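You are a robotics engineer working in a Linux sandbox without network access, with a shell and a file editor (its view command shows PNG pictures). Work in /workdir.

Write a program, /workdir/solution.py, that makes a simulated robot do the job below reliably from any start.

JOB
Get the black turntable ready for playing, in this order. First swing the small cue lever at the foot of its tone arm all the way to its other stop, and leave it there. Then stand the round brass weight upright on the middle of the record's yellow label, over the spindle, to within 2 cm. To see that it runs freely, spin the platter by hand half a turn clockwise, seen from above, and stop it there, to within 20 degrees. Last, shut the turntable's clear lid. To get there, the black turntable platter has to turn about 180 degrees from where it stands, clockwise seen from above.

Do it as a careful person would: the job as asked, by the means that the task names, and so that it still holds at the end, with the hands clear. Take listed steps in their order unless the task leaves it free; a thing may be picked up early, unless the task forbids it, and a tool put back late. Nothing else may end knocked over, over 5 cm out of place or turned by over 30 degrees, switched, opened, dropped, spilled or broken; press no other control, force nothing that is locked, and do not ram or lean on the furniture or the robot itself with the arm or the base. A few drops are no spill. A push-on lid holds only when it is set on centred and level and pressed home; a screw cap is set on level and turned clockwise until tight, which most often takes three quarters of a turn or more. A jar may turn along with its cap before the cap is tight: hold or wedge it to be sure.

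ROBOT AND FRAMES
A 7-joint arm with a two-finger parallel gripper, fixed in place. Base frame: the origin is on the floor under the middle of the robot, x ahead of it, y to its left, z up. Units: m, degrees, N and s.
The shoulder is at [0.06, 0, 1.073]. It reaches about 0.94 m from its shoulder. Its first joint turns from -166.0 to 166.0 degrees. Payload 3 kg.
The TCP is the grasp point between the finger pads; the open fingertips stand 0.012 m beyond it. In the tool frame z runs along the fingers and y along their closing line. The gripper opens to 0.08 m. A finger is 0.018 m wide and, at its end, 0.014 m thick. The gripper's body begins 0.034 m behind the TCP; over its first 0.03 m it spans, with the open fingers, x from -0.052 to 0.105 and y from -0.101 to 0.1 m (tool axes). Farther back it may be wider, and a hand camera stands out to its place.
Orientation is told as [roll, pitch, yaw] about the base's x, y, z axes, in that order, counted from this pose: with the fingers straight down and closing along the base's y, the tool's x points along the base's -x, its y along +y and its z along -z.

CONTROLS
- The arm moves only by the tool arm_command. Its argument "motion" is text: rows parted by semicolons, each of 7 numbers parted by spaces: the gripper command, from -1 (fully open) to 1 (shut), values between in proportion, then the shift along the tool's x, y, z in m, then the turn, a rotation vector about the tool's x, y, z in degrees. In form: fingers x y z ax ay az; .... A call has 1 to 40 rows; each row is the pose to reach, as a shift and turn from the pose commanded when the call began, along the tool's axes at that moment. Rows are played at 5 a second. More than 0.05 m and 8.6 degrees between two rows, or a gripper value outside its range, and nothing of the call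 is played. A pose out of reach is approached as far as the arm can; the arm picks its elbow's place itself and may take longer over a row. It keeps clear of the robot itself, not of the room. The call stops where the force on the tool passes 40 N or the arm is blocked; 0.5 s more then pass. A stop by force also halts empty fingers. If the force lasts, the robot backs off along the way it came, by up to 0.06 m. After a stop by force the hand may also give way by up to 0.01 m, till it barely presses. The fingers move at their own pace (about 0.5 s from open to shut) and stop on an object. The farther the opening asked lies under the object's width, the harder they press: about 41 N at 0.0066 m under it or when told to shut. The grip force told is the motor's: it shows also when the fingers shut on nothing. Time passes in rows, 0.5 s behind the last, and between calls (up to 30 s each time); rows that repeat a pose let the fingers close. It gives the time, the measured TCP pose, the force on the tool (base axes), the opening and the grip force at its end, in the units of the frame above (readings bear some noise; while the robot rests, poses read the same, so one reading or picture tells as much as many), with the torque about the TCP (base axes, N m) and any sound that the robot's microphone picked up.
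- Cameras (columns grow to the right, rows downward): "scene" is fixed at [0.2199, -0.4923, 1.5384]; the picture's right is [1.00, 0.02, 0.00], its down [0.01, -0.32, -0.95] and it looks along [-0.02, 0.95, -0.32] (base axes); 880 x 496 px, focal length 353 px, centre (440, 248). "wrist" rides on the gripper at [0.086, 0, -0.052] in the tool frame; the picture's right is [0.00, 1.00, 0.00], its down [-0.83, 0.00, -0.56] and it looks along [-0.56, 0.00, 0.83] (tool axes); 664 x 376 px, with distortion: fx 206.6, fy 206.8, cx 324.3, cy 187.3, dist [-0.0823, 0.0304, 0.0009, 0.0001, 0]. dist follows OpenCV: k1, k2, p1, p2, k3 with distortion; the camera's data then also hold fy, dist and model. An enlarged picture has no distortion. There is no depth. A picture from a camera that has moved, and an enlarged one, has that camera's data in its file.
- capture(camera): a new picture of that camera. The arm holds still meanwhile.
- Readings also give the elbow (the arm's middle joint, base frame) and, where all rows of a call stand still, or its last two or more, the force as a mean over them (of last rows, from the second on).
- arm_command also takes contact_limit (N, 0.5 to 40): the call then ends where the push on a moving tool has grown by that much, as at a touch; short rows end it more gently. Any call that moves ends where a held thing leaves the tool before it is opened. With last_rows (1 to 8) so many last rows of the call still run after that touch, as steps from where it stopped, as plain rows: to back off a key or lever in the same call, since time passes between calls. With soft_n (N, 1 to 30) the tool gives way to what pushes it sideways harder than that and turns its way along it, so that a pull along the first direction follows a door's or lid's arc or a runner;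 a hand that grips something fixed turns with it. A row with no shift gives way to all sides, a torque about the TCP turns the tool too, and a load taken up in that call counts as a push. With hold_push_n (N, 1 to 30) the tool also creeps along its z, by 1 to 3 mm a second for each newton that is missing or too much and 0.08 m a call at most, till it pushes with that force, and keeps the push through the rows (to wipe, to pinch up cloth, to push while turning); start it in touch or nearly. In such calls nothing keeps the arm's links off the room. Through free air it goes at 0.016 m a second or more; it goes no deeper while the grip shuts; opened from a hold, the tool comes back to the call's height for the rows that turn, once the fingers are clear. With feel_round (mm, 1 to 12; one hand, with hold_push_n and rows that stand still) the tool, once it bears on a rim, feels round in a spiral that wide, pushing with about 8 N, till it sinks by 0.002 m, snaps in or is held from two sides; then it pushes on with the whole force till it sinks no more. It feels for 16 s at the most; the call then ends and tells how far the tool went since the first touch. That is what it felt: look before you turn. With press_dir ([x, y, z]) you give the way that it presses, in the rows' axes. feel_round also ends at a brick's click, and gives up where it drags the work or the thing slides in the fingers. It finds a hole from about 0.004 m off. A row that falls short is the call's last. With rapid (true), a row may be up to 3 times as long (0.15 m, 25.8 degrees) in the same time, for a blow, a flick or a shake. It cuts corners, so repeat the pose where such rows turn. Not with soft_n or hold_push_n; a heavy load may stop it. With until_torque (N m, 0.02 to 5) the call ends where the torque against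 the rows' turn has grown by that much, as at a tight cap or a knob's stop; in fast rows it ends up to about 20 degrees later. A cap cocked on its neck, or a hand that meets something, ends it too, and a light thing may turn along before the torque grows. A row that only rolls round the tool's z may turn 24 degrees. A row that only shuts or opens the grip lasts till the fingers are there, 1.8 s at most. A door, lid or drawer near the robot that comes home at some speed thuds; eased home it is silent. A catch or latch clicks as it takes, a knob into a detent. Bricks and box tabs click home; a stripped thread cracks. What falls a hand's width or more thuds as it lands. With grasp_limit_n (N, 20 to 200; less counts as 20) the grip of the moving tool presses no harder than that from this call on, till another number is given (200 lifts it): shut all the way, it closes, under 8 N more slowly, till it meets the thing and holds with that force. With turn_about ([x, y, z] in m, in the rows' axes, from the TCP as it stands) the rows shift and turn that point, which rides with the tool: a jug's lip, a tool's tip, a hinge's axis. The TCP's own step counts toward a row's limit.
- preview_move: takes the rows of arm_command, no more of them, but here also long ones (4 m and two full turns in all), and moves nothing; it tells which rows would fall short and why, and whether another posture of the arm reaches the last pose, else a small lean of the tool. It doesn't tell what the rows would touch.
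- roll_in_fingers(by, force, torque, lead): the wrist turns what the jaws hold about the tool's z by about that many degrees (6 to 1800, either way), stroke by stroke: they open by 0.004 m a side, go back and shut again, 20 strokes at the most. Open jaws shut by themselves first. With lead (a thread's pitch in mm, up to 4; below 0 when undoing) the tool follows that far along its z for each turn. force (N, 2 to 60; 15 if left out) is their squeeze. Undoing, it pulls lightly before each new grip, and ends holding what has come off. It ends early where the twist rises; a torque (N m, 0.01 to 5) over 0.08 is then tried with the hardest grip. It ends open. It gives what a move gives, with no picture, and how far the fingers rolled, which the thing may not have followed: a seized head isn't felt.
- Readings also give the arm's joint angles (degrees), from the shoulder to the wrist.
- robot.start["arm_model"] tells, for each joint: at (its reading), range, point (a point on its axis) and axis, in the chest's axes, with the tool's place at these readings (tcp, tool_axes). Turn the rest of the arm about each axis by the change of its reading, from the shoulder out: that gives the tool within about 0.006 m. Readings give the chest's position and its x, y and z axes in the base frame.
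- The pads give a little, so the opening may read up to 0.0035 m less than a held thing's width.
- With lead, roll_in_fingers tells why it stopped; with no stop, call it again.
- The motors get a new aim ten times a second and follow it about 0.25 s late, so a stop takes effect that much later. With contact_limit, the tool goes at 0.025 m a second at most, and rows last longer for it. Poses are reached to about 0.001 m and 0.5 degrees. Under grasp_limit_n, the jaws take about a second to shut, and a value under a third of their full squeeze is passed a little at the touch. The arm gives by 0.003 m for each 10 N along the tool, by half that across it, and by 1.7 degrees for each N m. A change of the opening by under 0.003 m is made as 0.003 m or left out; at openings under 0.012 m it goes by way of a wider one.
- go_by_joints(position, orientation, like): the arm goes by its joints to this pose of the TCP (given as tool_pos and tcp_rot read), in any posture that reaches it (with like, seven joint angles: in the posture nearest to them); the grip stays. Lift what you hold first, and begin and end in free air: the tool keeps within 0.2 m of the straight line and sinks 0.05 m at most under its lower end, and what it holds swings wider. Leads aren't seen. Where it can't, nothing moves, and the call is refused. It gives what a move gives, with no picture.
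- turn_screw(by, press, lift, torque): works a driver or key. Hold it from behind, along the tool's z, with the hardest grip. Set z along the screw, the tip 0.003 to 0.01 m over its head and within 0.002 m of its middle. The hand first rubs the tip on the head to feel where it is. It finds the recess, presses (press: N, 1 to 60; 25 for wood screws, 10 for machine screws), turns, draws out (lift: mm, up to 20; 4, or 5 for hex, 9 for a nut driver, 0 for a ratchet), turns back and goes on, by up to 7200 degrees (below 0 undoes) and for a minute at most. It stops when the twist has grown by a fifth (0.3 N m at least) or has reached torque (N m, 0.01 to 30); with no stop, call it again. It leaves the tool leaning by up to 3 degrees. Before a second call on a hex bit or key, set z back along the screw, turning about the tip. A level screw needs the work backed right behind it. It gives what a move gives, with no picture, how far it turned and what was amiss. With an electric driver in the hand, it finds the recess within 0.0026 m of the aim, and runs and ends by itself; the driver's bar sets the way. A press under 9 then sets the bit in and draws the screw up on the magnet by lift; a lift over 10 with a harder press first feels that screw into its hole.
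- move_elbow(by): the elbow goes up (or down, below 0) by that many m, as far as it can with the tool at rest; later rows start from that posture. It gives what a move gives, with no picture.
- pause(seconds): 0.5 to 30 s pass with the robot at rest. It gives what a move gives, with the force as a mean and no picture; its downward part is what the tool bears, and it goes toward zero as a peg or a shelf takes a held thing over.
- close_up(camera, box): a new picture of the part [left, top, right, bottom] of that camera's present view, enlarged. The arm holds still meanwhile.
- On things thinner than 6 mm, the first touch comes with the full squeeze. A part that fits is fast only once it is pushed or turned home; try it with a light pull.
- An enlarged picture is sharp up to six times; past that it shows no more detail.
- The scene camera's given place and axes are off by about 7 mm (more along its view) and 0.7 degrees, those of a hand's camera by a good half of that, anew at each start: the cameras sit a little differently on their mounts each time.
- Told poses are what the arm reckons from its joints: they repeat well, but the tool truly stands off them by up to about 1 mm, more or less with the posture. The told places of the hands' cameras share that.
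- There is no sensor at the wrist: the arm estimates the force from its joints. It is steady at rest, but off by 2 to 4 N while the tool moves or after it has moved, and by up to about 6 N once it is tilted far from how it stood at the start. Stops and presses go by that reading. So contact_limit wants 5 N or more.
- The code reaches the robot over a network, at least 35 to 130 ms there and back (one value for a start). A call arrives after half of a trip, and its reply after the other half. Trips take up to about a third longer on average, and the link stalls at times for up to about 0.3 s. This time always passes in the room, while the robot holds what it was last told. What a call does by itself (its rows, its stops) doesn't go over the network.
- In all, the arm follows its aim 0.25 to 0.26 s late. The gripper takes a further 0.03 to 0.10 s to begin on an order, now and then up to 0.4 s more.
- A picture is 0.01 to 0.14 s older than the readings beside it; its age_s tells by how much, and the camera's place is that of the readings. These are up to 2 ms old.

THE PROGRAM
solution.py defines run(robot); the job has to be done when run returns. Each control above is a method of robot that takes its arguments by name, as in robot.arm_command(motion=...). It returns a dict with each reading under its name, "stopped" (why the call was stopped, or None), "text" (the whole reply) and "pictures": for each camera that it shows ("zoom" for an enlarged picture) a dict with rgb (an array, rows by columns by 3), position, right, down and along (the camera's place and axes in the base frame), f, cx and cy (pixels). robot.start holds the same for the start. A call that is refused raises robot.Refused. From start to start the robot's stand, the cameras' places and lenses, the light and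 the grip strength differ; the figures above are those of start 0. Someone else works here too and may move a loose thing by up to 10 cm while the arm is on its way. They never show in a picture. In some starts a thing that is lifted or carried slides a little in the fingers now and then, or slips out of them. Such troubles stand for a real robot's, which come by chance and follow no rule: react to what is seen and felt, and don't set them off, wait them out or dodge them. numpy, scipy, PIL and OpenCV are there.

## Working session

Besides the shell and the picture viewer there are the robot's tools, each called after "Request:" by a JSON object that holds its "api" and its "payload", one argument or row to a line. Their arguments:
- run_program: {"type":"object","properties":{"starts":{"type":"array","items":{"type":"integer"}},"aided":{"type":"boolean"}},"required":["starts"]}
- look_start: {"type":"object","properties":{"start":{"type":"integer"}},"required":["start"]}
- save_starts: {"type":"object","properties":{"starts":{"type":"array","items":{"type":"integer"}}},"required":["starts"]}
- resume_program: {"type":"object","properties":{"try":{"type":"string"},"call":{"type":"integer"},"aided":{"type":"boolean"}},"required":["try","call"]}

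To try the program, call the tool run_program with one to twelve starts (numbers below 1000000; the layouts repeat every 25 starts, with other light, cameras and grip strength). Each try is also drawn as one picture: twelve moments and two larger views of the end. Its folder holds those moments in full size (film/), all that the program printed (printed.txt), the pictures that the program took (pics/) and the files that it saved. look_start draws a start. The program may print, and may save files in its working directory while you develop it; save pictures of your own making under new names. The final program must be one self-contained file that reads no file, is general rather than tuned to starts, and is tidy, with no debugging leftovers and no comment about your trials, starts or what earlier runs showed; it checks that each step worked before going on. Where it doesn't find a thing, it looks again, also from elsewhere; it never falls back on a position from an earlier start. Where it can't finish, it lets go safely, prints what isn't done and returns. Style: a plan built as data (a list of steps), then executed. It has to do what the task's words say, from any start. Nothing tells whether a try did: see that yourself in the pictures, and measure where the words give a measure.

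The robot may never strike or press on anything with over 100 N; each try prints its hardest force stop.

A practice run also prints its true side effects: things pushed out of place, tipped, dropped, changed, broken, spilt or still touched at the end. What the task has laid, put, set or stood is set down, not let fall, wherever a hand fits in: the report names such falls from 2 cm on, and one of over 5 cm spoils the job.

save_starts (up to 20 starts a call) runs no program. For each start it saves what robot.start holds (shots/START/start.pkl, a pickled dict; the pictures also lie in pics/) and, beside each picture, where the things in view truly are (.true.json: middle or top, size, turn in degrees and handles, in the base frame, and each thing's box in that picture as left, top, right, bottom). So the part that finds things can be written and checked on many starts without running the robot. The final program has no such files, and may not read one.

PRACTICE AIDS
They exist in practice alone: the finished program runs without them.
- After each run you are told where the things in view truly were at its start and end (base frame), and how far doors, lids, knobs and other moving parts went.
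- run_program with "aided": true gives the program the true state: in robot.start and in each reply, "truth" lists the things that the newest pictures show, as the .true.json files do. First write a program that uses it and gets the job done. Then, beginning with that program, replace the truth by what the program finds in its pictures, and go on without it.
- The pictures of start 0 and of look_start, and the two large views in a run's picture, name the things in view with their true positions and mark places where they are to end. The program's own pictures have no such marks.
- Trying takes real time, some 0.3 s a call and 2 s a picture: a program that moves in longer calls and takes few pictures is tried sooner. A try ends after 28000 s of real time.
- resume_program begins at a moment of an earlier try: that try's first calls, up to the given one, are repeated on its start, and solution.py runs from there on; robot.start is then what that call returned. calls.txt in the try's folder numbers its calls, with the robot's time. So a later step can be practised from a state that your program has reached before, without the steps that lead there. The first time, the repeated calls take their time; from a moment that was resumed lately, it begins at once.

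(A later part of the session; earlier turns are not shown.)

View /tmp/a.png

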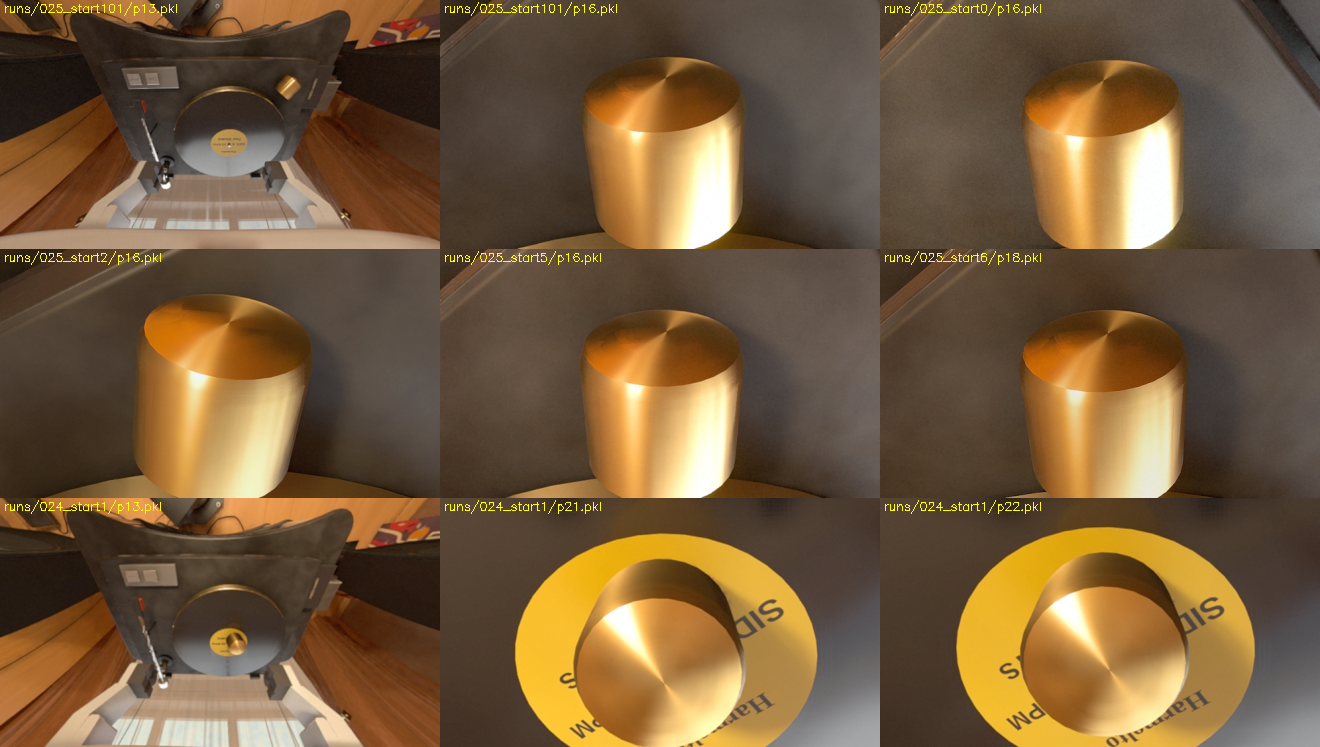

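```bash
cd /workdir && wc -l dev/p1.py dev/p2.py dev/p3.py && cat dev/p1.py
```

```text
  468 dev/p1.py
  437 dev/p2.py
   29 dev/p3.py
  934 total
"""Gets the turntable ready: cue lever over, weight on the spindle, half a turn, lid shut.

The work is done in the turntable's own frame, which is found with the cameras. Its origin is
the middle of the record's label; x runs to the deck's right, y to its back and z up.
Lengths are in m, angles in degrees.
"""
from collections import namedtuple
from contextlib import suppress
from functools import cached_property

import cv2
import numpy as np
from scipy.optimize import least_squares
from scipy.spatial.transform import Rotation

RIGHT, BACK, UP = np.eye(3)

# The turntable's build, in its own frame.
LABEL_RADIUS = 0.05
PLATTER_RADIUS = 0.152
RIM_MIDDLE = -0.011
SPINDLE_TOP = 0.010
DECK_TOP = -0.030
DECK_CORNERS = np.array([[-0.19, -0.212], [0.29, 0.186]])
KEY_PLATE_MIDDLE = np.array([0.1795, -0.175, -0.018])
KEY_PLATE_HALF = np.array([0.0595, 0.023, 0.0])
LEVER_PIVOT = np.array([0.230, 0.068, -0.016])
LEVER_DOWN, LEVER_UP = 8.5, 59.5
LID_HINGE = np.array([0.0, 0.182, -0.014])
LID_SIDES = (-0.183, 0.281)
LID_DEPTH = 0.386
LID_RIM, LID_TOP = -0.016, 0.061
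LID_OPEN = 75.0
WEIGHT_RADIUS, WEIGHT_TOP_RADIUS, WEIGHT_HEIGHT = 0.0213, 0.0199, 0.037

# How the hand works on it.
OPEN, SHUT = -1.0, 1.0
FINGER_OVERHANG = 0.012
LOWER_FINGERTIP = np.array([0.0, -0.04, FINGER_OVERHANG])
GRIP_HEIGHT = 0.021
OVER_RECORD, OVER_SPINDLE = 0.009, SPINDLE_TOP + 0.007
STROKE_START, STROKE_END = -70.0, -130.0
HALF_TURN = 180
WIDEST_BEARING = 80.0  # Farther round, the raised elbow comes near the robot's own column.
OVERVIEW = np.array([0.04, -0.17, 0.224])
LABEL_VIEW = np.array([0.0, -0.01, 0.114])
LID_VIEW = np.array([0.12, -0.21, 0.47])
LID_APPROACH = np.array([0.17, 0.03, 0.46])
OTHER_VIEWPOINTS = np.array([[0, 0, 0], [0.02, -0.02, 0.01], [-0.02, -0.01, 0.02]])


class Trouble(Exception):
    """Something was not as it should be, so the present attempt is broken off."""


# ------------------------------------------------------------------------------- geometry

def unit(vectors):
    return vectors / np.linalg.norm(vectors, axis=-1, keepdims=True)


def dot(a, b):
    return np.sum(a * b, axis=-1, keepdims=True)


def turn(axis, angle):
    return Rotation.from_rotvec(np.multiply(axis, angle), degrees=True).as_matrix()


def polar(radius, bearing, z=0.0):
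    radius, bearing, z = np.broadcast_arrays(radius, np.radians(bearing), z)
    return np.stack([radius * np.cos(bearing), radius * np.sin(bearing), z], axis=-1)


def bearing_of(point):
    return np.degrees(np.arctan2(point[1], point[0]))


def radius_of(points):
    return np.hypot(points[..., 0], points[..., 1])


def at_height(point, z):
    return np.array([point[0], point[1], z])


def circle(radius, count=72):
    return polar(radius, np.linspace(0, 360, count, endpoint=False))


def grid(*axes):
    return np.stack(np.meshgrid(*axes), axis=-1).reshape(-1, len(axes))


def raised(angle):
    """The direction that points to the deck's front and is raised by the angle."""
    angle = np.radians(angle)[..., None]
    return np.sin(angle) * UP - np.cos(angle) * BACK


def lid_point(x, depth, height, opening):
    """A point that rides with the lid, told from the hinge as it is with the lid shut."""
    return LID_HINGE + x * RIGHT + depth * raised(opening) + height * raised(opening + 90.0)


class Frame(namedtuple("Frame", "origin axes")):
    """A level frame, told in the robot's base frame."""

    def local(self, point):
        return (np.asarray(point) - self.origin) @ self.axes

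    def moved(self, origin=(0, 0, 0), heading=0.0):
        return Frame(self.origin + self.axes @ origin, self.axes @ turn(UP, heading))


BASE = Frame(np.zeros(3), np.eye(3))


class Weight(namedtuple("Weight", "foot axis")):
    """The brass weight, told by the middle of its underside and its axis."""

    @property
    def middle(self):
        return self.foot + GRIP_HEIGHT * self.axis

    @property
    def upright(self):
        return radius_of(self.axis) < np.sin(np.radians(5))

    @property
    def seated(self):
        return self.upright and radius_of(self.foot) < 0.005 and self.foot[2] < 0.004


# ------------------------------------------------------------------------------- outlines
# An outline is a pair of arrays: points on a thing's visible edges, and the edges' directions
# there. Leading axes hold alternative poses, so that many can be scored at once.

def join(*outlines):
    return [np.concatenate(parts, axis=-2) for parts in zip(*outlines)]


def line(start, end, count):
    start, end = start[..., None, :], end[..., None, :]
    points = start + np.linspace(0.08, 0.92, count)[:, None] * (end - start)
    return points, np.broadcast_to(unit(end - start), points.shape)


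def cylinder(eye, foot, axis, length, radius, top_radius=None, count=8):
    """Outlines of a cylinder's two flanks, its foot and its top, as seen from the eye."""
    foot, axis = np.broadcast_arrays(foot, axis)
    eye_height = dot(eye - foot, axis)
    outward = eye - foot - eye_height * axis
    near = unit(outward)
    side = np.cross(axis, near)
    flank = np.arccos(np.minimum(radius / dot(outward, near), 1))

    def rim(height, size, facing, count):
        angles = np.where(facing, np.pi, flank) * np.linspace(-1, 1, count + 2)[1:-1]
        cos, sin = np.cos(angles)[..., None], np.sin(angles)[..., None]
        a, b = near[..., None, :], side[..., None, :]
        return (foot + height * axis)[..., None, :] + size * (cos * a + sin * b), cos * b - sin * a

    feet = [foot + radius * (np.cos(flank) * near + s * np.sin(flank) * side) for s in (-1, 1)]
    return (join(*[line(point, point + length * axis, count) for point in feet]),
            rim(0.0, radius, eye_height < 0, count),
            rim(length, top_radius or radius, eye_height > length, 3 * count))


def weight_edges(eye, foot, axis, count=10):
    return cylinder(eye, foot, axis, WEIGHT_HEIGHT, WEIGHT_RADIUS, WEIGHT_TOP_RADIUS, count)


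def lever_outline(eye, pivot, angle):
    axis = raised(angle)
    post = cylinder(eye, pivot - 0.014 * UP, UP, 0.012, 0.006, count=5)
    rod = cylinder(eye, pivot + 0.004 * axis, axis, 0.020, 0.0012)
    handle = cylinder(eye, pivot + 0.027 * axis, axis, 0.012, 0.004, count=6)
    return join(*post, rod[0], *handle)


def key_plate_corners(heading, margin=0.0):
    signs = np.array([[-1, -1, 0], [1, -1, 0], [1, 1, 0], [-1, 1, 0]])
    corners = KEY_PLATE_MIDDLE + signs * (KEY_PLATE_HALF + margin)
    bearings = np.array([bearing_of(corner) for corner in corners])
    return polar(radius_of(corners), np.add.outer(heading, bearings), corners[:, 2])


def box_outline(corners, count):
    return join(*[line(corners[..., k - 1, :], corners[..., k, :], count) for k in range(4)])


def lid_outline(opening):
    edges = []
    for height in (LID_RIM, LID_TOP):
        back, front = [[lid_point(x, depth, height, opening) for x in LID_SIDES]
                       for depth in (0.0, LID_DEPTH)]
        edges += [line(*front, 30), line(back[0], front[0], 20), line(back[1], front[1], 20)]
    return join(*edges)


# ------------------------------------------------------------------------------- seeing

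class View:
    """A picture with its camera, told in a frame.

    The mount is the camera's true shift and turn against its told place, in its own axes.
    """

    def __init__(self, picture, frame=BASE, mount=np.zeros(6)):
        self.picture = picture
        told = frame.axes.T @ np.column_stack([picture[k] for k in ("right", "down", "along")])
        self.eye = frame.local(picture["position"]) + told @ mount[:3]
        self.axes = told @ Rotation.from_rotvec(mount[3:]).as_matrix()
        self.focal = np.array([picture["f"], picture.get("fy", picture["f"])])
        self.centre = np.array([picture["cx"], picture["cy"]])
        self.dist = picture.get("dist")

    @cached_property
    def rgb(self):
        return np.asarray(self.picture["rgb"], np.float32)

    @cached_property
    def yellow(self):
        return cv2.GaussianBlur(self.rgb[..., 1] - self.rgb[..., 2], (0, 0), 0.9)

    def project(self, points):
        local = (points - self.eye) @ self.axes
        depth = np.maximum(local[..., 2], 1e-3)
        x, y = local[..., 0] / depth, local[..., 1] / depth
        if self.dist is not None:
            k1, k2, p1, p2, k3 = self.dist
            r = x * x + y * y
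            scale = 1 + r * (k1 + r * (k2 + r * k3)) + 2 * (p1 * y + p2 * x)
            x, y = x * scale + p2 * r, y * scale + p1 * r
        return np.stack([x, y], axis=-1) * self.focal + self.centre

    def rays(self, pixels):
        slopes = (np.reshape(pixels, (-1, 2)) - self.centre) / self.focal
        if self.dist is not None:
            slopes = cv2.undistortPoints(slopes[:, None], np.eye(3), np.array(self.dist))[:, 0]
        return np.column_stack([slopes, np.ones(len(slopes))]) @ self.axes.T

    def onto(self, pixels, z):
        """Where the pixels' rays meet the level plane at height z."""
        rays = self.rays(pixels)
        return self.eye + rays * (z - self.eye[2]) / rays[:, 2:]

    def sample(self, image, points):
        """The image's values where the points are seen; NaN outside the picture."""
        pixels = np.clip(self.project(points), -9, 9999).astype(np.float32).reshape(-1, 2)
        table = np.pad(pixels, ((0, -len(pixels) % 1000), (0, 0))).reshape(-1, 1000, 2)
        values = cv2.remap(image, table, None, cv2.INTER_LINEAR, borderValue=(np.nan,) * 4)
        values = values.reshape(-1, *image.shape[2:])[:len(pixels)]
        return values.reshape(*points.shape[:-1], *image.shape[2:])

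    def edge_scores(self, outline, slack):
        """How well the picture's edges run along an outline at each point, within the slack."""
        points, directions = outline
        blur = slack * self.focal[0] / np.median(dot(points - self.eye, self.axes[:, 2]))
        smooth = cv2.GaussianBlur(np.log(self.rgb + 20), (0, 0), max(0.8, 0.4 * blur))
        gy, gx = np.gradient(smooth, axis=(0, 1))
        energy = np.dstack([(gx * gx).sum(2), (gx * gy).sum(2), (gy * gy).sum(2)])
        energy /= np.median(energy[..., 0] + energy[..., 2]) + 1e-9
        energy = cv2.GaussianBlur(energy, (0, 0), max(0.5, blur))
        xx, xy, yy = np.moveaxis(self.sample(energy, points), -1, 0)
        seen = unit(self.project(points + 1e-4 * directions) - self.project(points) + 1e-9)
        tx, ty = seen[..., 0], seen[..., 1]
        along = np.abs(xx * tx * tx + 2 * xy * tx * ty + yy * ty * ty)
        across = np.abs(xx + yy - along)
        return np.nan_to_num(np.log((np.sqrt(across) + 2) / (np.sqrt(along) + 2)))

    def fit(self, outline_of, guess, span, step, slack, rounds=3):
        """The parameters within the span of the guess whose outline fits best, and its score."""
        best, step = np.array(guess, float), np.array(step, float)
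        reach = np.ceil(np.divide(span, step))
        for _ in range(rounds):
            tries = best + step * grid(*[np.arange(-n, n + 1) for n in reach])
            scores = self.edge_scores(outline_of(tries), slack).mean(-1)
            best = tries[scores.argmax()]
            step, slack, reach = step / 2, slack / 2, np.minimum(reach, 2)
        return best, scores.max()


def find_label(view):
    """The middle of a round yellow label on a plain record, or None."""
    found = []
    for level in (15, 22, 30, 40, 55, 70):
        mask = (view.yellow > level).astype(np.uint8)
        for contour in cv2.findContours(mask, cv2.RETR_LIST, cv2.CHAIN_APPROX_NONE)[0]:
            if cv2.contourArea(contour) < max(60, 0.85 * cv2.contourArea(cv2.convexHull(contour))):
                continue
            rays = view.rays(contour)
            if rays[:, 2].max() > -0.1:
                continue
            rim = rays[:, :2] / -rays[:, 2:]
            terms = np.column_stack([2 * rim, np.ones(len(rim))])
            middle = np.linalg.lstsq(terms, (rim ** 2).sum(1), rcond=None)[0][:2]
            radii = np.linalg.norm(rim - middle, axis=1)
            centre = view.eye + np.append(middle, -1) * LABEL_RADIUS / radii.mean()
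            label = view.sample(view.yellow, centre + circle(0.75 * LABEL_RADIUS))
            record = view.sample(view.yellow, centre + circle([[0.07], [0.10], [0.13]]))
            inside = np.median(np.nan_to_num(label))
            plain, ragged = np.mean(record < 0.3 * inside), radii.std() / radii.mean()
            if inside > level and plain > 0.7 and ragged < 0.08:
                found.append((plain - 3 * ragged - abs(level / inside - 0.5), centre))
    return max(found, key=lambda entry: entry[0])[1] if found else None


def find_heading(view):
    """Which way the deck faces, told by the light key plate on its dark top; or None."""
    headings = np.arange(-180.0, 180.0)
    inner, outer = [view.sample(view.rgb.min(2), box_outline(corners, 12)[0]) + 5 for corners in
                    (key_plate_corners(headings, -0.009), key_plate_corners(headings, 0.009))]
    contrast = np.nan_to_num(np.percentile(inner, 20, axis=1) / np.percentile(outer, 80, axis=1))
    near = headings[contrast.argmax()] + np.arange(-8, 9)
    shares = np.maximum(np.interp(near, headings, contrast, period=360) - 1, 0)
    return np.average(near, weights=shares) if contrast.max() > 1.3 else None


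def refine_heading(view):
    (heading,), score = view.fit(lambda p: box_outline(key_plate_corners(p[:, 0]), 20),
                                 [0], span=[5], step=[0.25], slack=0.002, rounds=2)
    if score < 0.25:
        raise Trouble("the key plate was not seen clearly")
    return heading


def label_edge(view):
    """Pixels on the edge of the label, which lies near the frame's origin."""
    centre, outward = np.zeros(3), circle(1.0, 120)
    for reach in (0.02, 0.008, 0.003):
        radii = LABEL_RADIUS + np.linspace(-reach, reach, 81)
        profiles = view.sample(view.yellow, centre + radii[:, None] * outward[:, None])
        fall = np.nan_to_num(profiles[:, :-4] - profiles[:, 4:])
        pixels = view.project(centre + radii[fall.argmax(1) + 2, None] * outward)
        edge = view.onto(pixels, centre[2])[:, :2]
        ring = least_squares(lambda p: radius_of(edge - p[:2]) - p[2], [*centre[:2], LABEL_RADIUS],
                             loss="cauchy", f_scale=reach / 10)
        centre = view.eye + (at_height(ring.x, centre[2]) - view.eye) * LABEL_RADIUS / ring.x[2]
    on_ring = np.abs(ring.fun) < 0.0005
    if on_ring.mean() < 0.5:
        raise Trouble("the label's edge was not seen clearly")
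    return pixels[on_ring]


def calibrate(shots, frame):
    """The wrist camera's mount and the label's middle that explain the label's edge in all shots.

    Each shot may be off by a small shift of its own, since the arm's told poses are not exact.
    """
    def misfit(p):
        mount, centre, shifts = p[:6], p[6:9], p[9:].reshape(-1, 3)
        parts = [mount[:3] / 0.003, mount[3:] / np.radians(0.4), shifts.ravel() / 0.0004]
        for (picture, pixels), middle in zip(shots, centre + shifts):
            edge = View(picture, frame, mount).onto(pixels, middle[2])
            parts.append((radius_of(edge - middle) - LABEL_RADIUS) / 0.0003)
        return np.concatenate(parts)

    best = least_squares(misfit, np.zeros(9 + 3 * len(shots)), x_scale=1e-3).x
    if np.abs(best[9:]).max() > 0.002:
        raise Trouble("the views of the label do not agree")
    return best[:6], best[6:9]


def label_print(view, under_weight=False):
    """The label's lettering by radius and degree; NaN where the weight hides it."""
    shade = np.log(view.rgb[..., 0] + 20)
    if under_weight:
        silhouette = view.project(1.1 * join(*weight_edges(view.eye, np.zeros(3), UP))[0])
        cv2.fillConvexPoly(shade, cv2.convexHull(silhouette.astype(np.int32)), np.nan)
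    shade = view.sample(cv2.GaussianBlur(shade, (0, 0), 1.5),
                        circle(np.arange(0.023, 0.047, 0.0005)[:, None], 360))
    return np.clip(np.nanmedian(shade) - shade - 0.1, 0, 0.4)


def clockwise_turn(before, after):
    """How far the lettering has turned from one print to the other."""
    def likeness(angle):
        turned = np.roll(before, -angle, axis=1)
        both = np.isfinite(turned + after)
        return np.nan_to_num(np.corrcoef(turned[both], after[both])[0, 1])

    angle = max(range(-90, 270), key=likeness)
    if likeness(angle) < 0.45:
        raise Trouble("the label's lettering was not recognised")
    return angle


def find_lever(view):
    """The cue lever's pivot and how far it is raised."""
    best, score = view.fit(lambda p: lever_outline(view.eye, LEVER_PIVOT + p * [1, 1, 0], p[:, 2]),
                           [0, 0, (LEVER_DOWN + LEVER_UP) / 2], span=[0.005, 0.005, 32],
                           step=[0.001, 0.001, 2], slack=0.0006)
    if score < 0.3:
        raise Trouble("the cue lever was not seen clearly")
    return LEVER_PIVOT + best * [1, 1, 0], best[2]


def spot_weight(view):
    """The likeliest place of the weight's foot, on the deck or on the record."""
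    def upright(feet):
        return join(*weight_edges(view.eye, feet, UP, 6))

    feet = grid(*[np.arange(low, high, 0.003) for low, high in DECK_CORNERS.T], [DECK_TOP])
    gaps = radius_of(feet) - PLATTER_RADIUS
    feet[gaps < 0, 2] = 0.0
    warmth = cv2.GaussianBlur(view.rgb[..., 0] - view.rgb[..., 2], (0, 0), 2)
    tops = np.nan_to_num(view.sample(warmth, feet + 0.8 * WEIGHT_HEIGHT * UP))
    feet = feet[(tops >= np.percentile(tops, 70)) & ((gaps < 0) | (gaps > WEIGHT_RADIUS - 0.003))]
    scores, fits = view.edge_scores(upright(feet), 0.0015).mean(-1), []
    for _ in range(5):
        foot = feet[scores.argmax()]
        scores[radius_of(feet - foot) < 0.007] = -np.inf
        fits.append(view.fit(upright, foot, [0.004, 0.004, 0], [0.001] * 3, 0.0007, rounds=1))
    foot, score = max(fits, key=lambda fit: fit[1])
    if score < 0.45:
        raise Trouble("the weight was not found")
    return foot


def find_weight(view, near):
    """The weight that stands or leans near a place on the deck or the record, or None."""
    floor = 0.0 if near[2] > DECK_TOP / 2 else DECK_TOP

    def pose(p):
        """Parameters: its middle's x and y, its gap to the floor, and its lean in x and y."""
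        axis = unit(UP + p[..., [3, 4, 4]] * [1, 1, 0])
        foot = p[..., :3] - WEIGHT_HEIGHT / 2 * axis * [1, 1, 0]
        return foot + (floor + WEIGHT_RADIUS * radius_of(axis)[..., None]) * UP, axis

    def outline_of(p):
        return join(*weight_edges(view.eye, *pose(p)))

    best, _ = view.fit(outline_of, [near[0], near[1], 0, 0, 0], span=[0.01, 0.01, 0, 0.48, 0.48],
                       step=[0.002, 0.002, 1, 0.12, 0.12], slack=0.0012, rounds=1)
    best, _ = view.fit(outline_of, best, span=[0.003, 0.003, 0.004, 0.1, 0.1],
                       step=[0.001, 0.001, 0.002, 0.05, 0.05], slack=0.0006)
    weight = Weight(*pose(best))
    top = view.edge_scores(weight_edges(view.eye, *weight)[2], 0.0003)
    return weight if np.mean(top > 0.25) > 0.7 else None


def find_held_weight(view, place, axes):
    """The weight between the pads, where it may have slid or swung.

    The far side of its top is left out, since glare on the record can hide it.
    """
    def pose(p):
        """Parameters: its shift in the tool's x and y, how far its foot hangs, and its swing."""
        axis = np.sin(p[..., 3:]) * axes[:, 0] - np.cos(p[..., 3:]) * axes[:, 2]
        return place + p[..., :2] @ axes[:, :2].T - p[..., 2:3] * axis, axis

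    def outline_of(p):
        flanks, foot, top = weight_edges(view.eye, *pose(p))
        return join(flanks, foot, [part[..., 6:-6, :] for part in top])

    best, score = view.fit(outline_of, [0, 0, GRIP_HEIGHT + 0.0045, 0],
                           span=[0.009, 0.002, 0.012, 0.48], step=[0.0015, 0.001, 0.0015, 0.06],
                           slack=0.0008, rounds=4)
    if score < 0.4:
        raise Trouble("the weight was not seen between the fingers")
    return Weight(*pose(best))


def find_lid_opening(view):
    openings = np.arange(0.0, LID_OPEN + 5)
    return openings[view.edge_scores(lid_outline(openings), 0.002).mean(-1).argmax()]
```

```bash
cd /workdir && cat dev/p2.py
```

```text
# ------------------------------------------------------------------------------- moving

def hand(yaw=0.0, lean=0.0, bank=0.0):
    """Tool axes with the fingers down and the camera in front, then turned about z, x and y."""
    down = np.column_stack([-BACK, -RIGHT, -UP])
    return turn(BACK, bank) @ turn(RIGHT, lean) @ turn(UP, yaw) @ down


class Rig:
    """The arm with its gripper and wrist camera. Poses are (place, axes) in the present frame."""

    TOOL_AT_ZERO = np.diag([-1.0, 1.0, -1.0])

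    def __init__(self, robot):
        self.robot, self.reading = robot, robot.start
        self.frame, self.mount, self.grip = BASE, np.zeros(6), OPEN
        self.shoulder = np.add(robot.start["chest position"], robot.start["arm_model"]["point"][0])
        self.first_place, self.first_axes = self.place, self.axes

    @property
    def place(self):
        return self.frame.local(self.reading["tool_pos"])

    @property
    def axes(self):
        told = Rotation.from_euler("xyz", self.reading["tcp_rot"], degrees=True).as_matrix()
        return self.frame.axes.T @ told @ self.TOOL_AT_ZERO

    @property
    def holds_weight(self):
        return self.grip == SHUT and 0.035 < self.reading["gripper_width"] < 0.05

    def view(self, picture):
        return View(picture, self.frame, self.mount)

    def look(self):
        return self.view(self.robot.capture(camera="wrist")["pictures"]["wrist"])

    def zoom(self, centre, size):
        """An enlarged view of all that lies within the size of the centre."""
        points = centre + size * np.vstack([circle(1.0, 8), 0.7 * UP, -0.7 * UP])
        first = View(self.robot.start["pictures"]["wrist"], BASE, self.mount)
        pixels = first.project(self.first_place
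                               + (points - self.place) @ self.axes @ self.first_axes.T)
        whole = np.array(first.rgb.shape[1::-1])
        extent = whole * np.clip(np.max(np.ptp(pixels, axis=0) / whole), 1 / 6, 1)
        corner = np.clip((pixels.min(0) + pixels.max(0) - extent) / 2, 0, whole - extent)
        box = [int(value) for value in (*corner, *(corner + extent))]
        return self.view(self.robot.close_up(camera="wrist", box=box)["pictures"]["zoom"])

    def play(self, poses, step=0.04, hold=0, **options):
        """Goes straight from pose to pose. Tells why the arm stopped on the way, if it did."""
        rows, (place, axes) = [], (self.place, self.axes)
        for goal, goal_axes in poses:
            swing = Rotation.from_matrix(axes.T @ goal_axes).as_rotvec(degrees=True)
            count = int(max(np.linalg.norm(goal - place) / step, np.linalg.norm(swing) / 8)) + 1
            rows += [(place + share * (goal - place), axes @ turn(swing, share))
                     for share in np.arange(1, count + 1) / count]
            place, axes = goal, goal_axes
        rows += rows[-1:] * hold
        for first in range(0, len(rows), 40):
            motion = "; ".join(self.row_text(*row) for row in rows[first:first + 40])
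            self.reading = self.robot.arm_command(motion=motion, **options)
            if self.reading["stopped"]:
                return self.reading["stopped"]
        return None

    def row_text(self, place, axes):
        swing = Rotation.from_matrix(self.axes.T @ axes).as_rotvec(degrees=True)
        shift = (place - self.place) @ self.axes
        return " ".join(f"{value:.5f}" for value in (self.grip, *shift, *swing))

    def move(self, *poses, step=0.04):
        """Goes through the poses and checks that the last one was reached."""
        stop = self.play(poses, step, hold=1)
        if stop or np.linalg.norm(self.place - poses[-1][0]) > 0.006:
            raise Trouble(stop or "the arm fell short of a pose")

    def probe(self, expected, direction, limit=6):
        """Feels along the direction for a touch that is expected with the TCP at that place.

        A touch that comes early is felt for again, since the force reading can mislead.
        Tells how much too early the touch came.
        """
        goal = (expected + 0.007 * direction, self.axes)
        for _ in range(3):
            if not self.play([goal], step=0.003, contact_limit=limit):
                raise Trouble("nothing was felt where a touch was expected")
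            early = (expected - self.place) @ direction
            if early < 0.003:
                break
        return early

    def set_grip(self, grip):
        """Opens or shuts the fingers; a stop halts them on their way, so they are told again."""
        if grip != self.grip:
            self.grip = grip
            if all(self.play([(self.place, self.axes)], hold=3) for _ in range(3)):
                raise Trouble("the fingers are hindered")

    def rise(self, z):
        if self.place[2] < z:
            self.move((at_height(self.place, z), self.axes))

    def easy_yaw(self, place):
        """The hand's yaw at which the last joint stands at zero there."""
        return bearing_of(place - self.frame.local(self.shoulder)) - 90

    def swing(self, place, axes):
        """Goes through free air: by the joints where a way is found, best with the elbow on top."""
        position = self.frame.origin + self.frame.axes @ place
        turned = Rotation.from_matrix(self.frame.axes @ axes @ self.TOOL_AT_ZERO)
        orientation = turned.as_euler("xyz", degrees=True)
        bearing = bearing_of(position - self.shoulder)
        elbow_on_top = [float(bearing), -10, 0, 65, 0, 125, float(bearing - orientation[2])]
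        for posture in ({"like": elbow_on_top}, {}):
            with suppress(self.robot.Refused):
                self.reading = self.robot.go_by_joints(position=position.tolist(),
                                                       orientation=orientation.tolist(), **posture)
                if not self.reading["stopped"]:
                    return
        self.move((place, axes))

    def stand_at(self, place):
        """Goes to a viewpoint in free air, and lifts the elbow if it has drifted to one side."""
        self.move((place, hand()))
        if abs(self.reading["joint angles"][2]) > 20:
            self.reading = self.robot.move_elbow(by=0.3)

    def face(self, bearing):
        """Looks down from high up toward a bearing about the shoulder, in the base frame."""
        bearing = np.clip(bearing, -WIDEST_BEARING, WIDEST_BEARING)
        self.swing(self.shoulder + polar(0.4, bearing, 0.4), hand(yaw=bearing - 90))
        return self.look()


# ------------------------------------------------------------------------------- the job

Step = namedtuple("Step", "name look done act tries")


class Job:
    """Each step looks, and acts on what it saw, until a look shows that it is done."""

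    def __init__(self, robot):
        self.robot, self.rig = robot, Rig(robot)
        self.setbacks = 0
        self.first_print = None
        self.lever_was_down, self.lever_lifts = False, 0
        self.lid_felt_shut = False

    def plan(self):
        weight = (self.look_at_weight, lambda weight: weight.seated, self.place_weight)
        return [
            Step("find the turntable", self.look_for_turntable,
                 lambda _: self.first_print is not None, self.measure_turntable, 3),
            Step("swing the cue lever to its other stop", self.look_at_lever,
                 lambda lever: lever[1] > LEVER_UP - 3, self.raise_lever, 4),
            Step("stand the weight over the spindle", *weight, 8),
            Step("spin the platter half a turn clockwise", self.look_at_platter,
                 lambda turned: abs(turned - HALF_TURN) <= 6, self.stroke_platter, 9),
            Step("see that the weight still stands over the spindle", *weight, 4),
            Step("shut the lid", self.look_at_lid,
                 lambda opening: self.lid_felt_shut and opening <= 3, self.shut_lid, 3),
        ]

    def carry_out(self, step):
        self.setbacks = 0
        for tries_left in range(step.tries, -1, -1):
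            try:
                seen = step.look()
                if step.done(seen):
                    return True
                if tries_left:
                    step.act(seen)
            except (Trouble, self.robot.Refused) as trouble:
                print(f"{step.name}: {trouble}")
                self.setbacks += 1
                self.withdraw()
        return False

    def viewpoint(self, place):
        """After each setback things are looked at from somewhere else."""
        return place + OTHER_VIEWPOINTS[self.setbacks % len(OTHER_VIEWPOINTS)]

    def withdraw(self):
        """Sets down what is held, and draws the hand out the way its fingers point."""
        rig = self.rig
        try:
            if rig.holds_weight:
                self.set_weight_aside()
            rig.set_grip(OPEN)
            if rig.frame is not BASE:
                rig.move((rig.place - 0.06 * rig.axes[:, 2], rig.axes), step=0.02)
                rig.rise(LABEL_VIEW[2])
        except (Trouble, self.robot.Refused) as trouble:
            print(f"drawing back: {trouble}")

    # Finding the turntable.

    def look_for_turntable(self):
        """Sets the frame roughly: the label gives its origin and the key plate its heading."""
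        rig = self.rig
        if self.first_print is not None:
            return
        rig.frame = BASE
        for view in self.outlooks():
            hint = find_label(view)
            if hint is None:
                continue
            view = rig.face(bearing_of(hint - rig.shoulder) + 8 * self.setbacks)
            centre = find_label(view)
            heading = None if centre is None else find_heading(View(view.picture, BASE.moved(centre)))
            if heading is not None:
                rig.frame = BASE.moved(centre, heading)
                return
        raise Trouble("no turntable was seen")

    def outlooks(self):
        """Views from the hand where it stands, from the scene camera, and then all round."""
        rig = self.rig
        yield rig.face(bearing_of(rig.place - rig.shoulder))
        yield View(self.robot.start["pictures"]["scene"])
        for bearing in (80, 40, 0, -40, -80):
            yield rig.face(bearing)

    def measure_turntable(self, _):
        """Sets the frame and the camera's mount exactly, from the label as seen from all sides."""
        rig = self.rig
        rig.stand_at(self.viewpoint(OVERVIEW))
        centre = find_label(rig.look())
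        if centre is None or np.linalg.norm(centre) > 0.05:
            raise Trouble("the label was not seen again from nearer")
        rig.frame = rig.frame.moved(centre)
        key_plate = rig.zoom(KEY_PLATE_MIDDLE, 0.085)
        views = [rig.zoom(np.zeros(3), 0.065)]
        for place, axes in (([-0.01, -0.04, 0.124], hand(yaw=-45)),
                            ([0.02, -0.04, 0.124], hand(yaw=45)),
                            ([0.04, -0.04, 0.124], hand(yaw=125)),
                            ([0.08, -0.05, 0.104], hand(bank=35))):
            rig.move((self.viewpoint(place), axes))
            views.append(rig.zoom(np.zeros(3), 0.065))
        rig.mount, centre = calibrate([(v.picture, label_edge(v)) for v in views], rig.frame)
        rig.frame = rig.frame.moved(centre)
        rig.frame = rig.frame.moved(heading=refine_heading(rig.view(key_plate.picture)))
        self.first_print = label_print(rig.view(views[1].picture))

    # The cue lever. The hand banks, so that its lower finger reaches in beneath the tone arm.

    @staticmethod
    def fingertip_at(tip):
        axes = hand(bank=42)
        return tip - axes @ LOWER_FINGERTIP, axes

    def look_at_lever(self):
        rig = self.rig
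        beside = LEVER_PIVOT + [0.06, -0.038, 0.06]
        if np.linalg.norm(rig.place - beside) > 0.1:
            rig.move(self.fingertip_at(beside + [0, -0.03, 0.06]))
        rig.move(self.fingertip_at(self.viewpoint(beside)))
        pivot, angle = find_lever(rig.zoom(LEVER_PIVOT + [0, -0.018, 0.01], 0.036))
        self.lever_was_down |= angle < LEVER_DOWN + 10
        if not self.lever_was_down:
            raise Trouble("the cue lever does not stand at its lower stop")
        return pivot, angle

    def raise_lever(self, lever):
        """Feels for the deck, slips the fingertip under the handle and lifts it to its stop."""
        rig, (pivot, _) = self.rig, lever
        outside = pivot + [0.02, -0.038, 0.01]
        rig.move(self.fingertip_at(outside))
        if rig.probe(self.fingertip_at(at_height(outside, DECK_TOP + 0.0097))[0], -UP) > 0.003:
            raise Trouble("something is in the way beside the cue lever")
        level = (rig.place + rig.axes @ LOWER_FINGERTIP)[2] + 0.0012
        under = at_height(pivot + [-0.001, -0.038, 0], level)
        rig.move(self.fingertip_at(under + 0.011 * RIGHT))
        limit = 7 + 4 * self.lever_lifts
        self.lever_lifts += 1
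        rig.play([self.fingertip_at(under)], step=0.003, contact_limit=limit)
        arc = [pivot + 0.031 * raised(angle) - 0.005 * raised(angle + 90) - [0.0045, 0.009, 0.003]
               for angle in range(25, 81, 5)]
        rig.play([self.fingertip_at(tip) for tip in [under + 0.01 * UP, *arc]],
                 step=0.003, contact_limit=limit)
        rig.move((rig.place - 0.012 * BACK, rig.axes), self.fingertip_at(outside), step=0.01)

    # The weight.

    def look_at_weight(self):
        """Hovers over the weight until two looks agree on where it is, since it may be moved."""
        rig = self.rig
        rig.rise(0.1)
        rig.stand_at(self.viewpoint(OVERVIEW))
        foot, before = spot_weight(rig.look()), None
        for _ in range(6):
            over = before.middle if before else foot + GRIP_HEIGHT * UP
            rig.move((over + 0.073 * UP, self.grasping_axes(over)))
            weight = find_weight(rig.zoom(over, 0.04), at_height(over, foot[2]))
            if weight is None:
                foot = spot_weight(rig.look())
            elif before and np.linalg.norm(weight.middle - before.middle) < 0.002:
                return weight
            before = weight
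        raise Trouble("the weight was not seen standing still")

    def grasping_axes(self, place):
        """The fingers close along the platter's rim, which keeps them off it and the spindle."""
        yaw = bearing_of(place) + 90 if radius_of(place) > 0.006 else 0.0
        least = self.rig.easy_yaw(place) - 100
        return hand(yaw=least + (yaw - least) % 180)

    def place_weight(self, weight):
        self.pick_up(weight)
        self.carry_to_spindle()
        self.seat_weight()
        self.rig.set_grip(OPEN)

    def pick_up(self, weight):
        rig, axes = self.rig, self.rig.axes
        rig.move((weight.middle + 0.04 * UP, axes))
        rig.play([(weight.middle, axes)], hold=1, contact_limit=8)
        if np.linalg.norm(rig.place - weight.middle) > 0.003:
            raise Trouble("the fingers met something on their way down to the weight")
        rig.set_grip(SHUT)
        if not rig.holds_weight:
            raise Trouble("the fingers did not close on the weight")
        clear = OVER_RECORD if radius_of(weight.foot) > 0.045 else OVER_SPINDLE
        rig.move((at_height(rig.place, clear + GRIP_HEIGHT), axes), step=0.012)

    def hang_of_weight(self):
        """Where the held weight's foot is, from the TCP."""
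        rig = self.rig
        if not rig.holds_weight:
            raise Trouble("the weight has slipped out")
        weight = find_held_weight(rig.zoom(rig.place - 0.004 * UP, 0.046), rig.place, rig.axes)
        if not weight.upright:
            raise Trouble("the weight hangs askew in the fingers")
        return weight.foot - rig.place

    def carry_to_spindle(self):
        """The weight stays low, so that it would not fall far if it slipped."""
        rig, hang = self.rig, self.hang_of_weight()
        foot = rig.place + hang
        way = [OVER_SPINDLE * UP]
        if radius_of(foot) > 0.045:
            way[:0] = [at_height(foot, OVER_RECORD), polar(0.045, bearing_of(foot), OVER_RECORD),
                       polar(0.032, bearing_of(foot), OVER_SPINDLE)]
        rig.move(*[(point - hang, rig.axes) for point in way], step=0.02)

    def seat_weight(self):
        """Lowers it onto the record; if it rests on the spindle's tip, feels round for its bore."""
        rig, axes = self.rig, self.rig.axes
        for _ in range(3):
            hang = self.hang_of_weight()
            rig.move(((SPINDLE_TOP + 0.004) * UP - hang, axes))
            if rig.probe(-hang, -UP) > SPINDLE_TOP / 2 and rig.holds_weight:
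                rig.play([(rig.place, axes)], hold=2, hold_push_n=8, feel_round=5)
            if rig.holds_weight and (rig.place + hang)[2] < SPINDLE_TOP / 2:
                return
            rig.rise(OVER_SPINDLE - hang[2])
        raise Trouble("the weight does not go onto the spindle")

    def set_weight_aside(self):
        """Sets it down where it stands safely: away from the spindle and the platter's edge."""
        rig = self.rig
        radius, bearing = radius_of(rig.place), bearing_of(rig.place)
        if radius < PLATTER_RADIUS:
            rig.rise(OVER_SPINDLE + GRIP_HEIGHT)
            spot = polar(np.clip(radius, 0.06, 0.12), bearing if radius > 0.02 else -90, 0.0)
        else:
            spot = polar(max(radius, PLATTER_RADIUS + WEIGHT_RADIUS + 0.002), bearing, DECK_TOP)
        rig.move((at_height(spot, rig.place[2]), rig.axes), step=0.02)
        rig.probe(spot + GRIP_HEIGHT * UP, -UP)

    # The platter. The shut fingers press lightly on its rim and roll it along, stroke by stroke.

    def look_at_platter(self):
        rig = self.rig
        rig.rise(0.09)
        rig.move((self.viewpoint(LABEL_VIEW), hand()))
        return clockwise_turn(self.first_print, label_print(rig.zoom(np.zeros(3), 0.056), True))

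    def stroke_platter(self, turned):
        def pose(radius, bearing, z=RIM_MIDDLE):
            return polar(radius, bearing, z), hand(yaw=bearing + 90)

        rig, longest = self.rig, STROKE_START - STROKE_END
        stroke = np.clip(HALF_TURN - turned, -longest, longest)
        start = STROKE_START if stroke > 0 else STROKE_END
        touching, clear = PLATTER_RADIUS + 0.0095, PLATTER_RADIUS + 0.023
        rig.set_grip(SHUT)
        rig.move(pose(clear, start, 0.075), pose(clear, start, 0.015), pose(clear - 0.005, start))
        if rig.probe(pose(touching, start)[0], -polar(1.0, start)) > 0.003:
            raise Trouble("something is in the way beside the platter")
        bearings = [start] * 3 + list(np.linspace(start, start - stroke, 16))
        radius = radius_of(rig.place)
        rig.play([pose(radius, bearing) for bearing in bearings],
                 hold=3, hold_push_n=6, press_dir=[-1, 0, 0])
        rig.move(pose(clear - 0.003, bearing_of(rig.place)), step=0.004)

    # The lid. The shut fingers hook over its top edge, draw it down and ease it home.

    def look_at_lid(self):
        self.rig.stand_at(self.viewpoint(LID_VIEW))
        return find_lid_opening(self.rig.look())

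    def shut_lid(self, _):
        def pose(x, depth, gap, opening):
            lean = max(0.0, 35 - 0.8 * (LID_OPEN - opening))
            place = lid_point(x, depth, LID_TOP + FINGER_OVERHANG + gap, opening)
            return place, hand(yaw=176, lean=lean)

        rig = self.rig
        side, middle, edge = LID_SIDES[1] - 0.06, np.mean(LID_SIDES), LID_DEPTH - 0.006
        rig.set_grip(SHUT)
        rig.move((LID_APPROACH, hand(yaw=60, lean=30)), pose(side, edge + 0.045, 0.022, LID_OPEN))
        if rig.play([pose(side, edge, 0.027, LID_OPEN)], contact_limit=7):
            raise Trouble("the fingers did not get behind the lid")
        rig.move(*[pose(side, edge, 0.007, opening) for opening in np.linspace(LID_OPEN, 30, 23)])
        rig.move(pose(side, edge, 0.037, 30), pose(middle, edge - 0.03, 0.037, 30))
        rig.move(*[pose(middle, edge - 0.03, 0.007, opening) for opening in np.linspace(30, 4, 14)])
        if rig.probe(pose(middle, edge - 0.03, 0.0, 0)[0], -UP, 7 + 5 * self.setbacks) > 0.004:
            raise Trouble("the lid does not go all the way down")
        self.lid_felt_shut = True
        rig.move(pose(middle, edge - 0.03, 0.15, 0))


def run(robot):
    job = Job(robot)
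    plan = job.plan()
    for index, step in enumerate(plan):
        if not job.carry_out(step):
            job.withdraw()
            print("Not done:", "; ".join(left.name for left in plan[index:]))
            return
    print("The turntable is ready for playing.")
```

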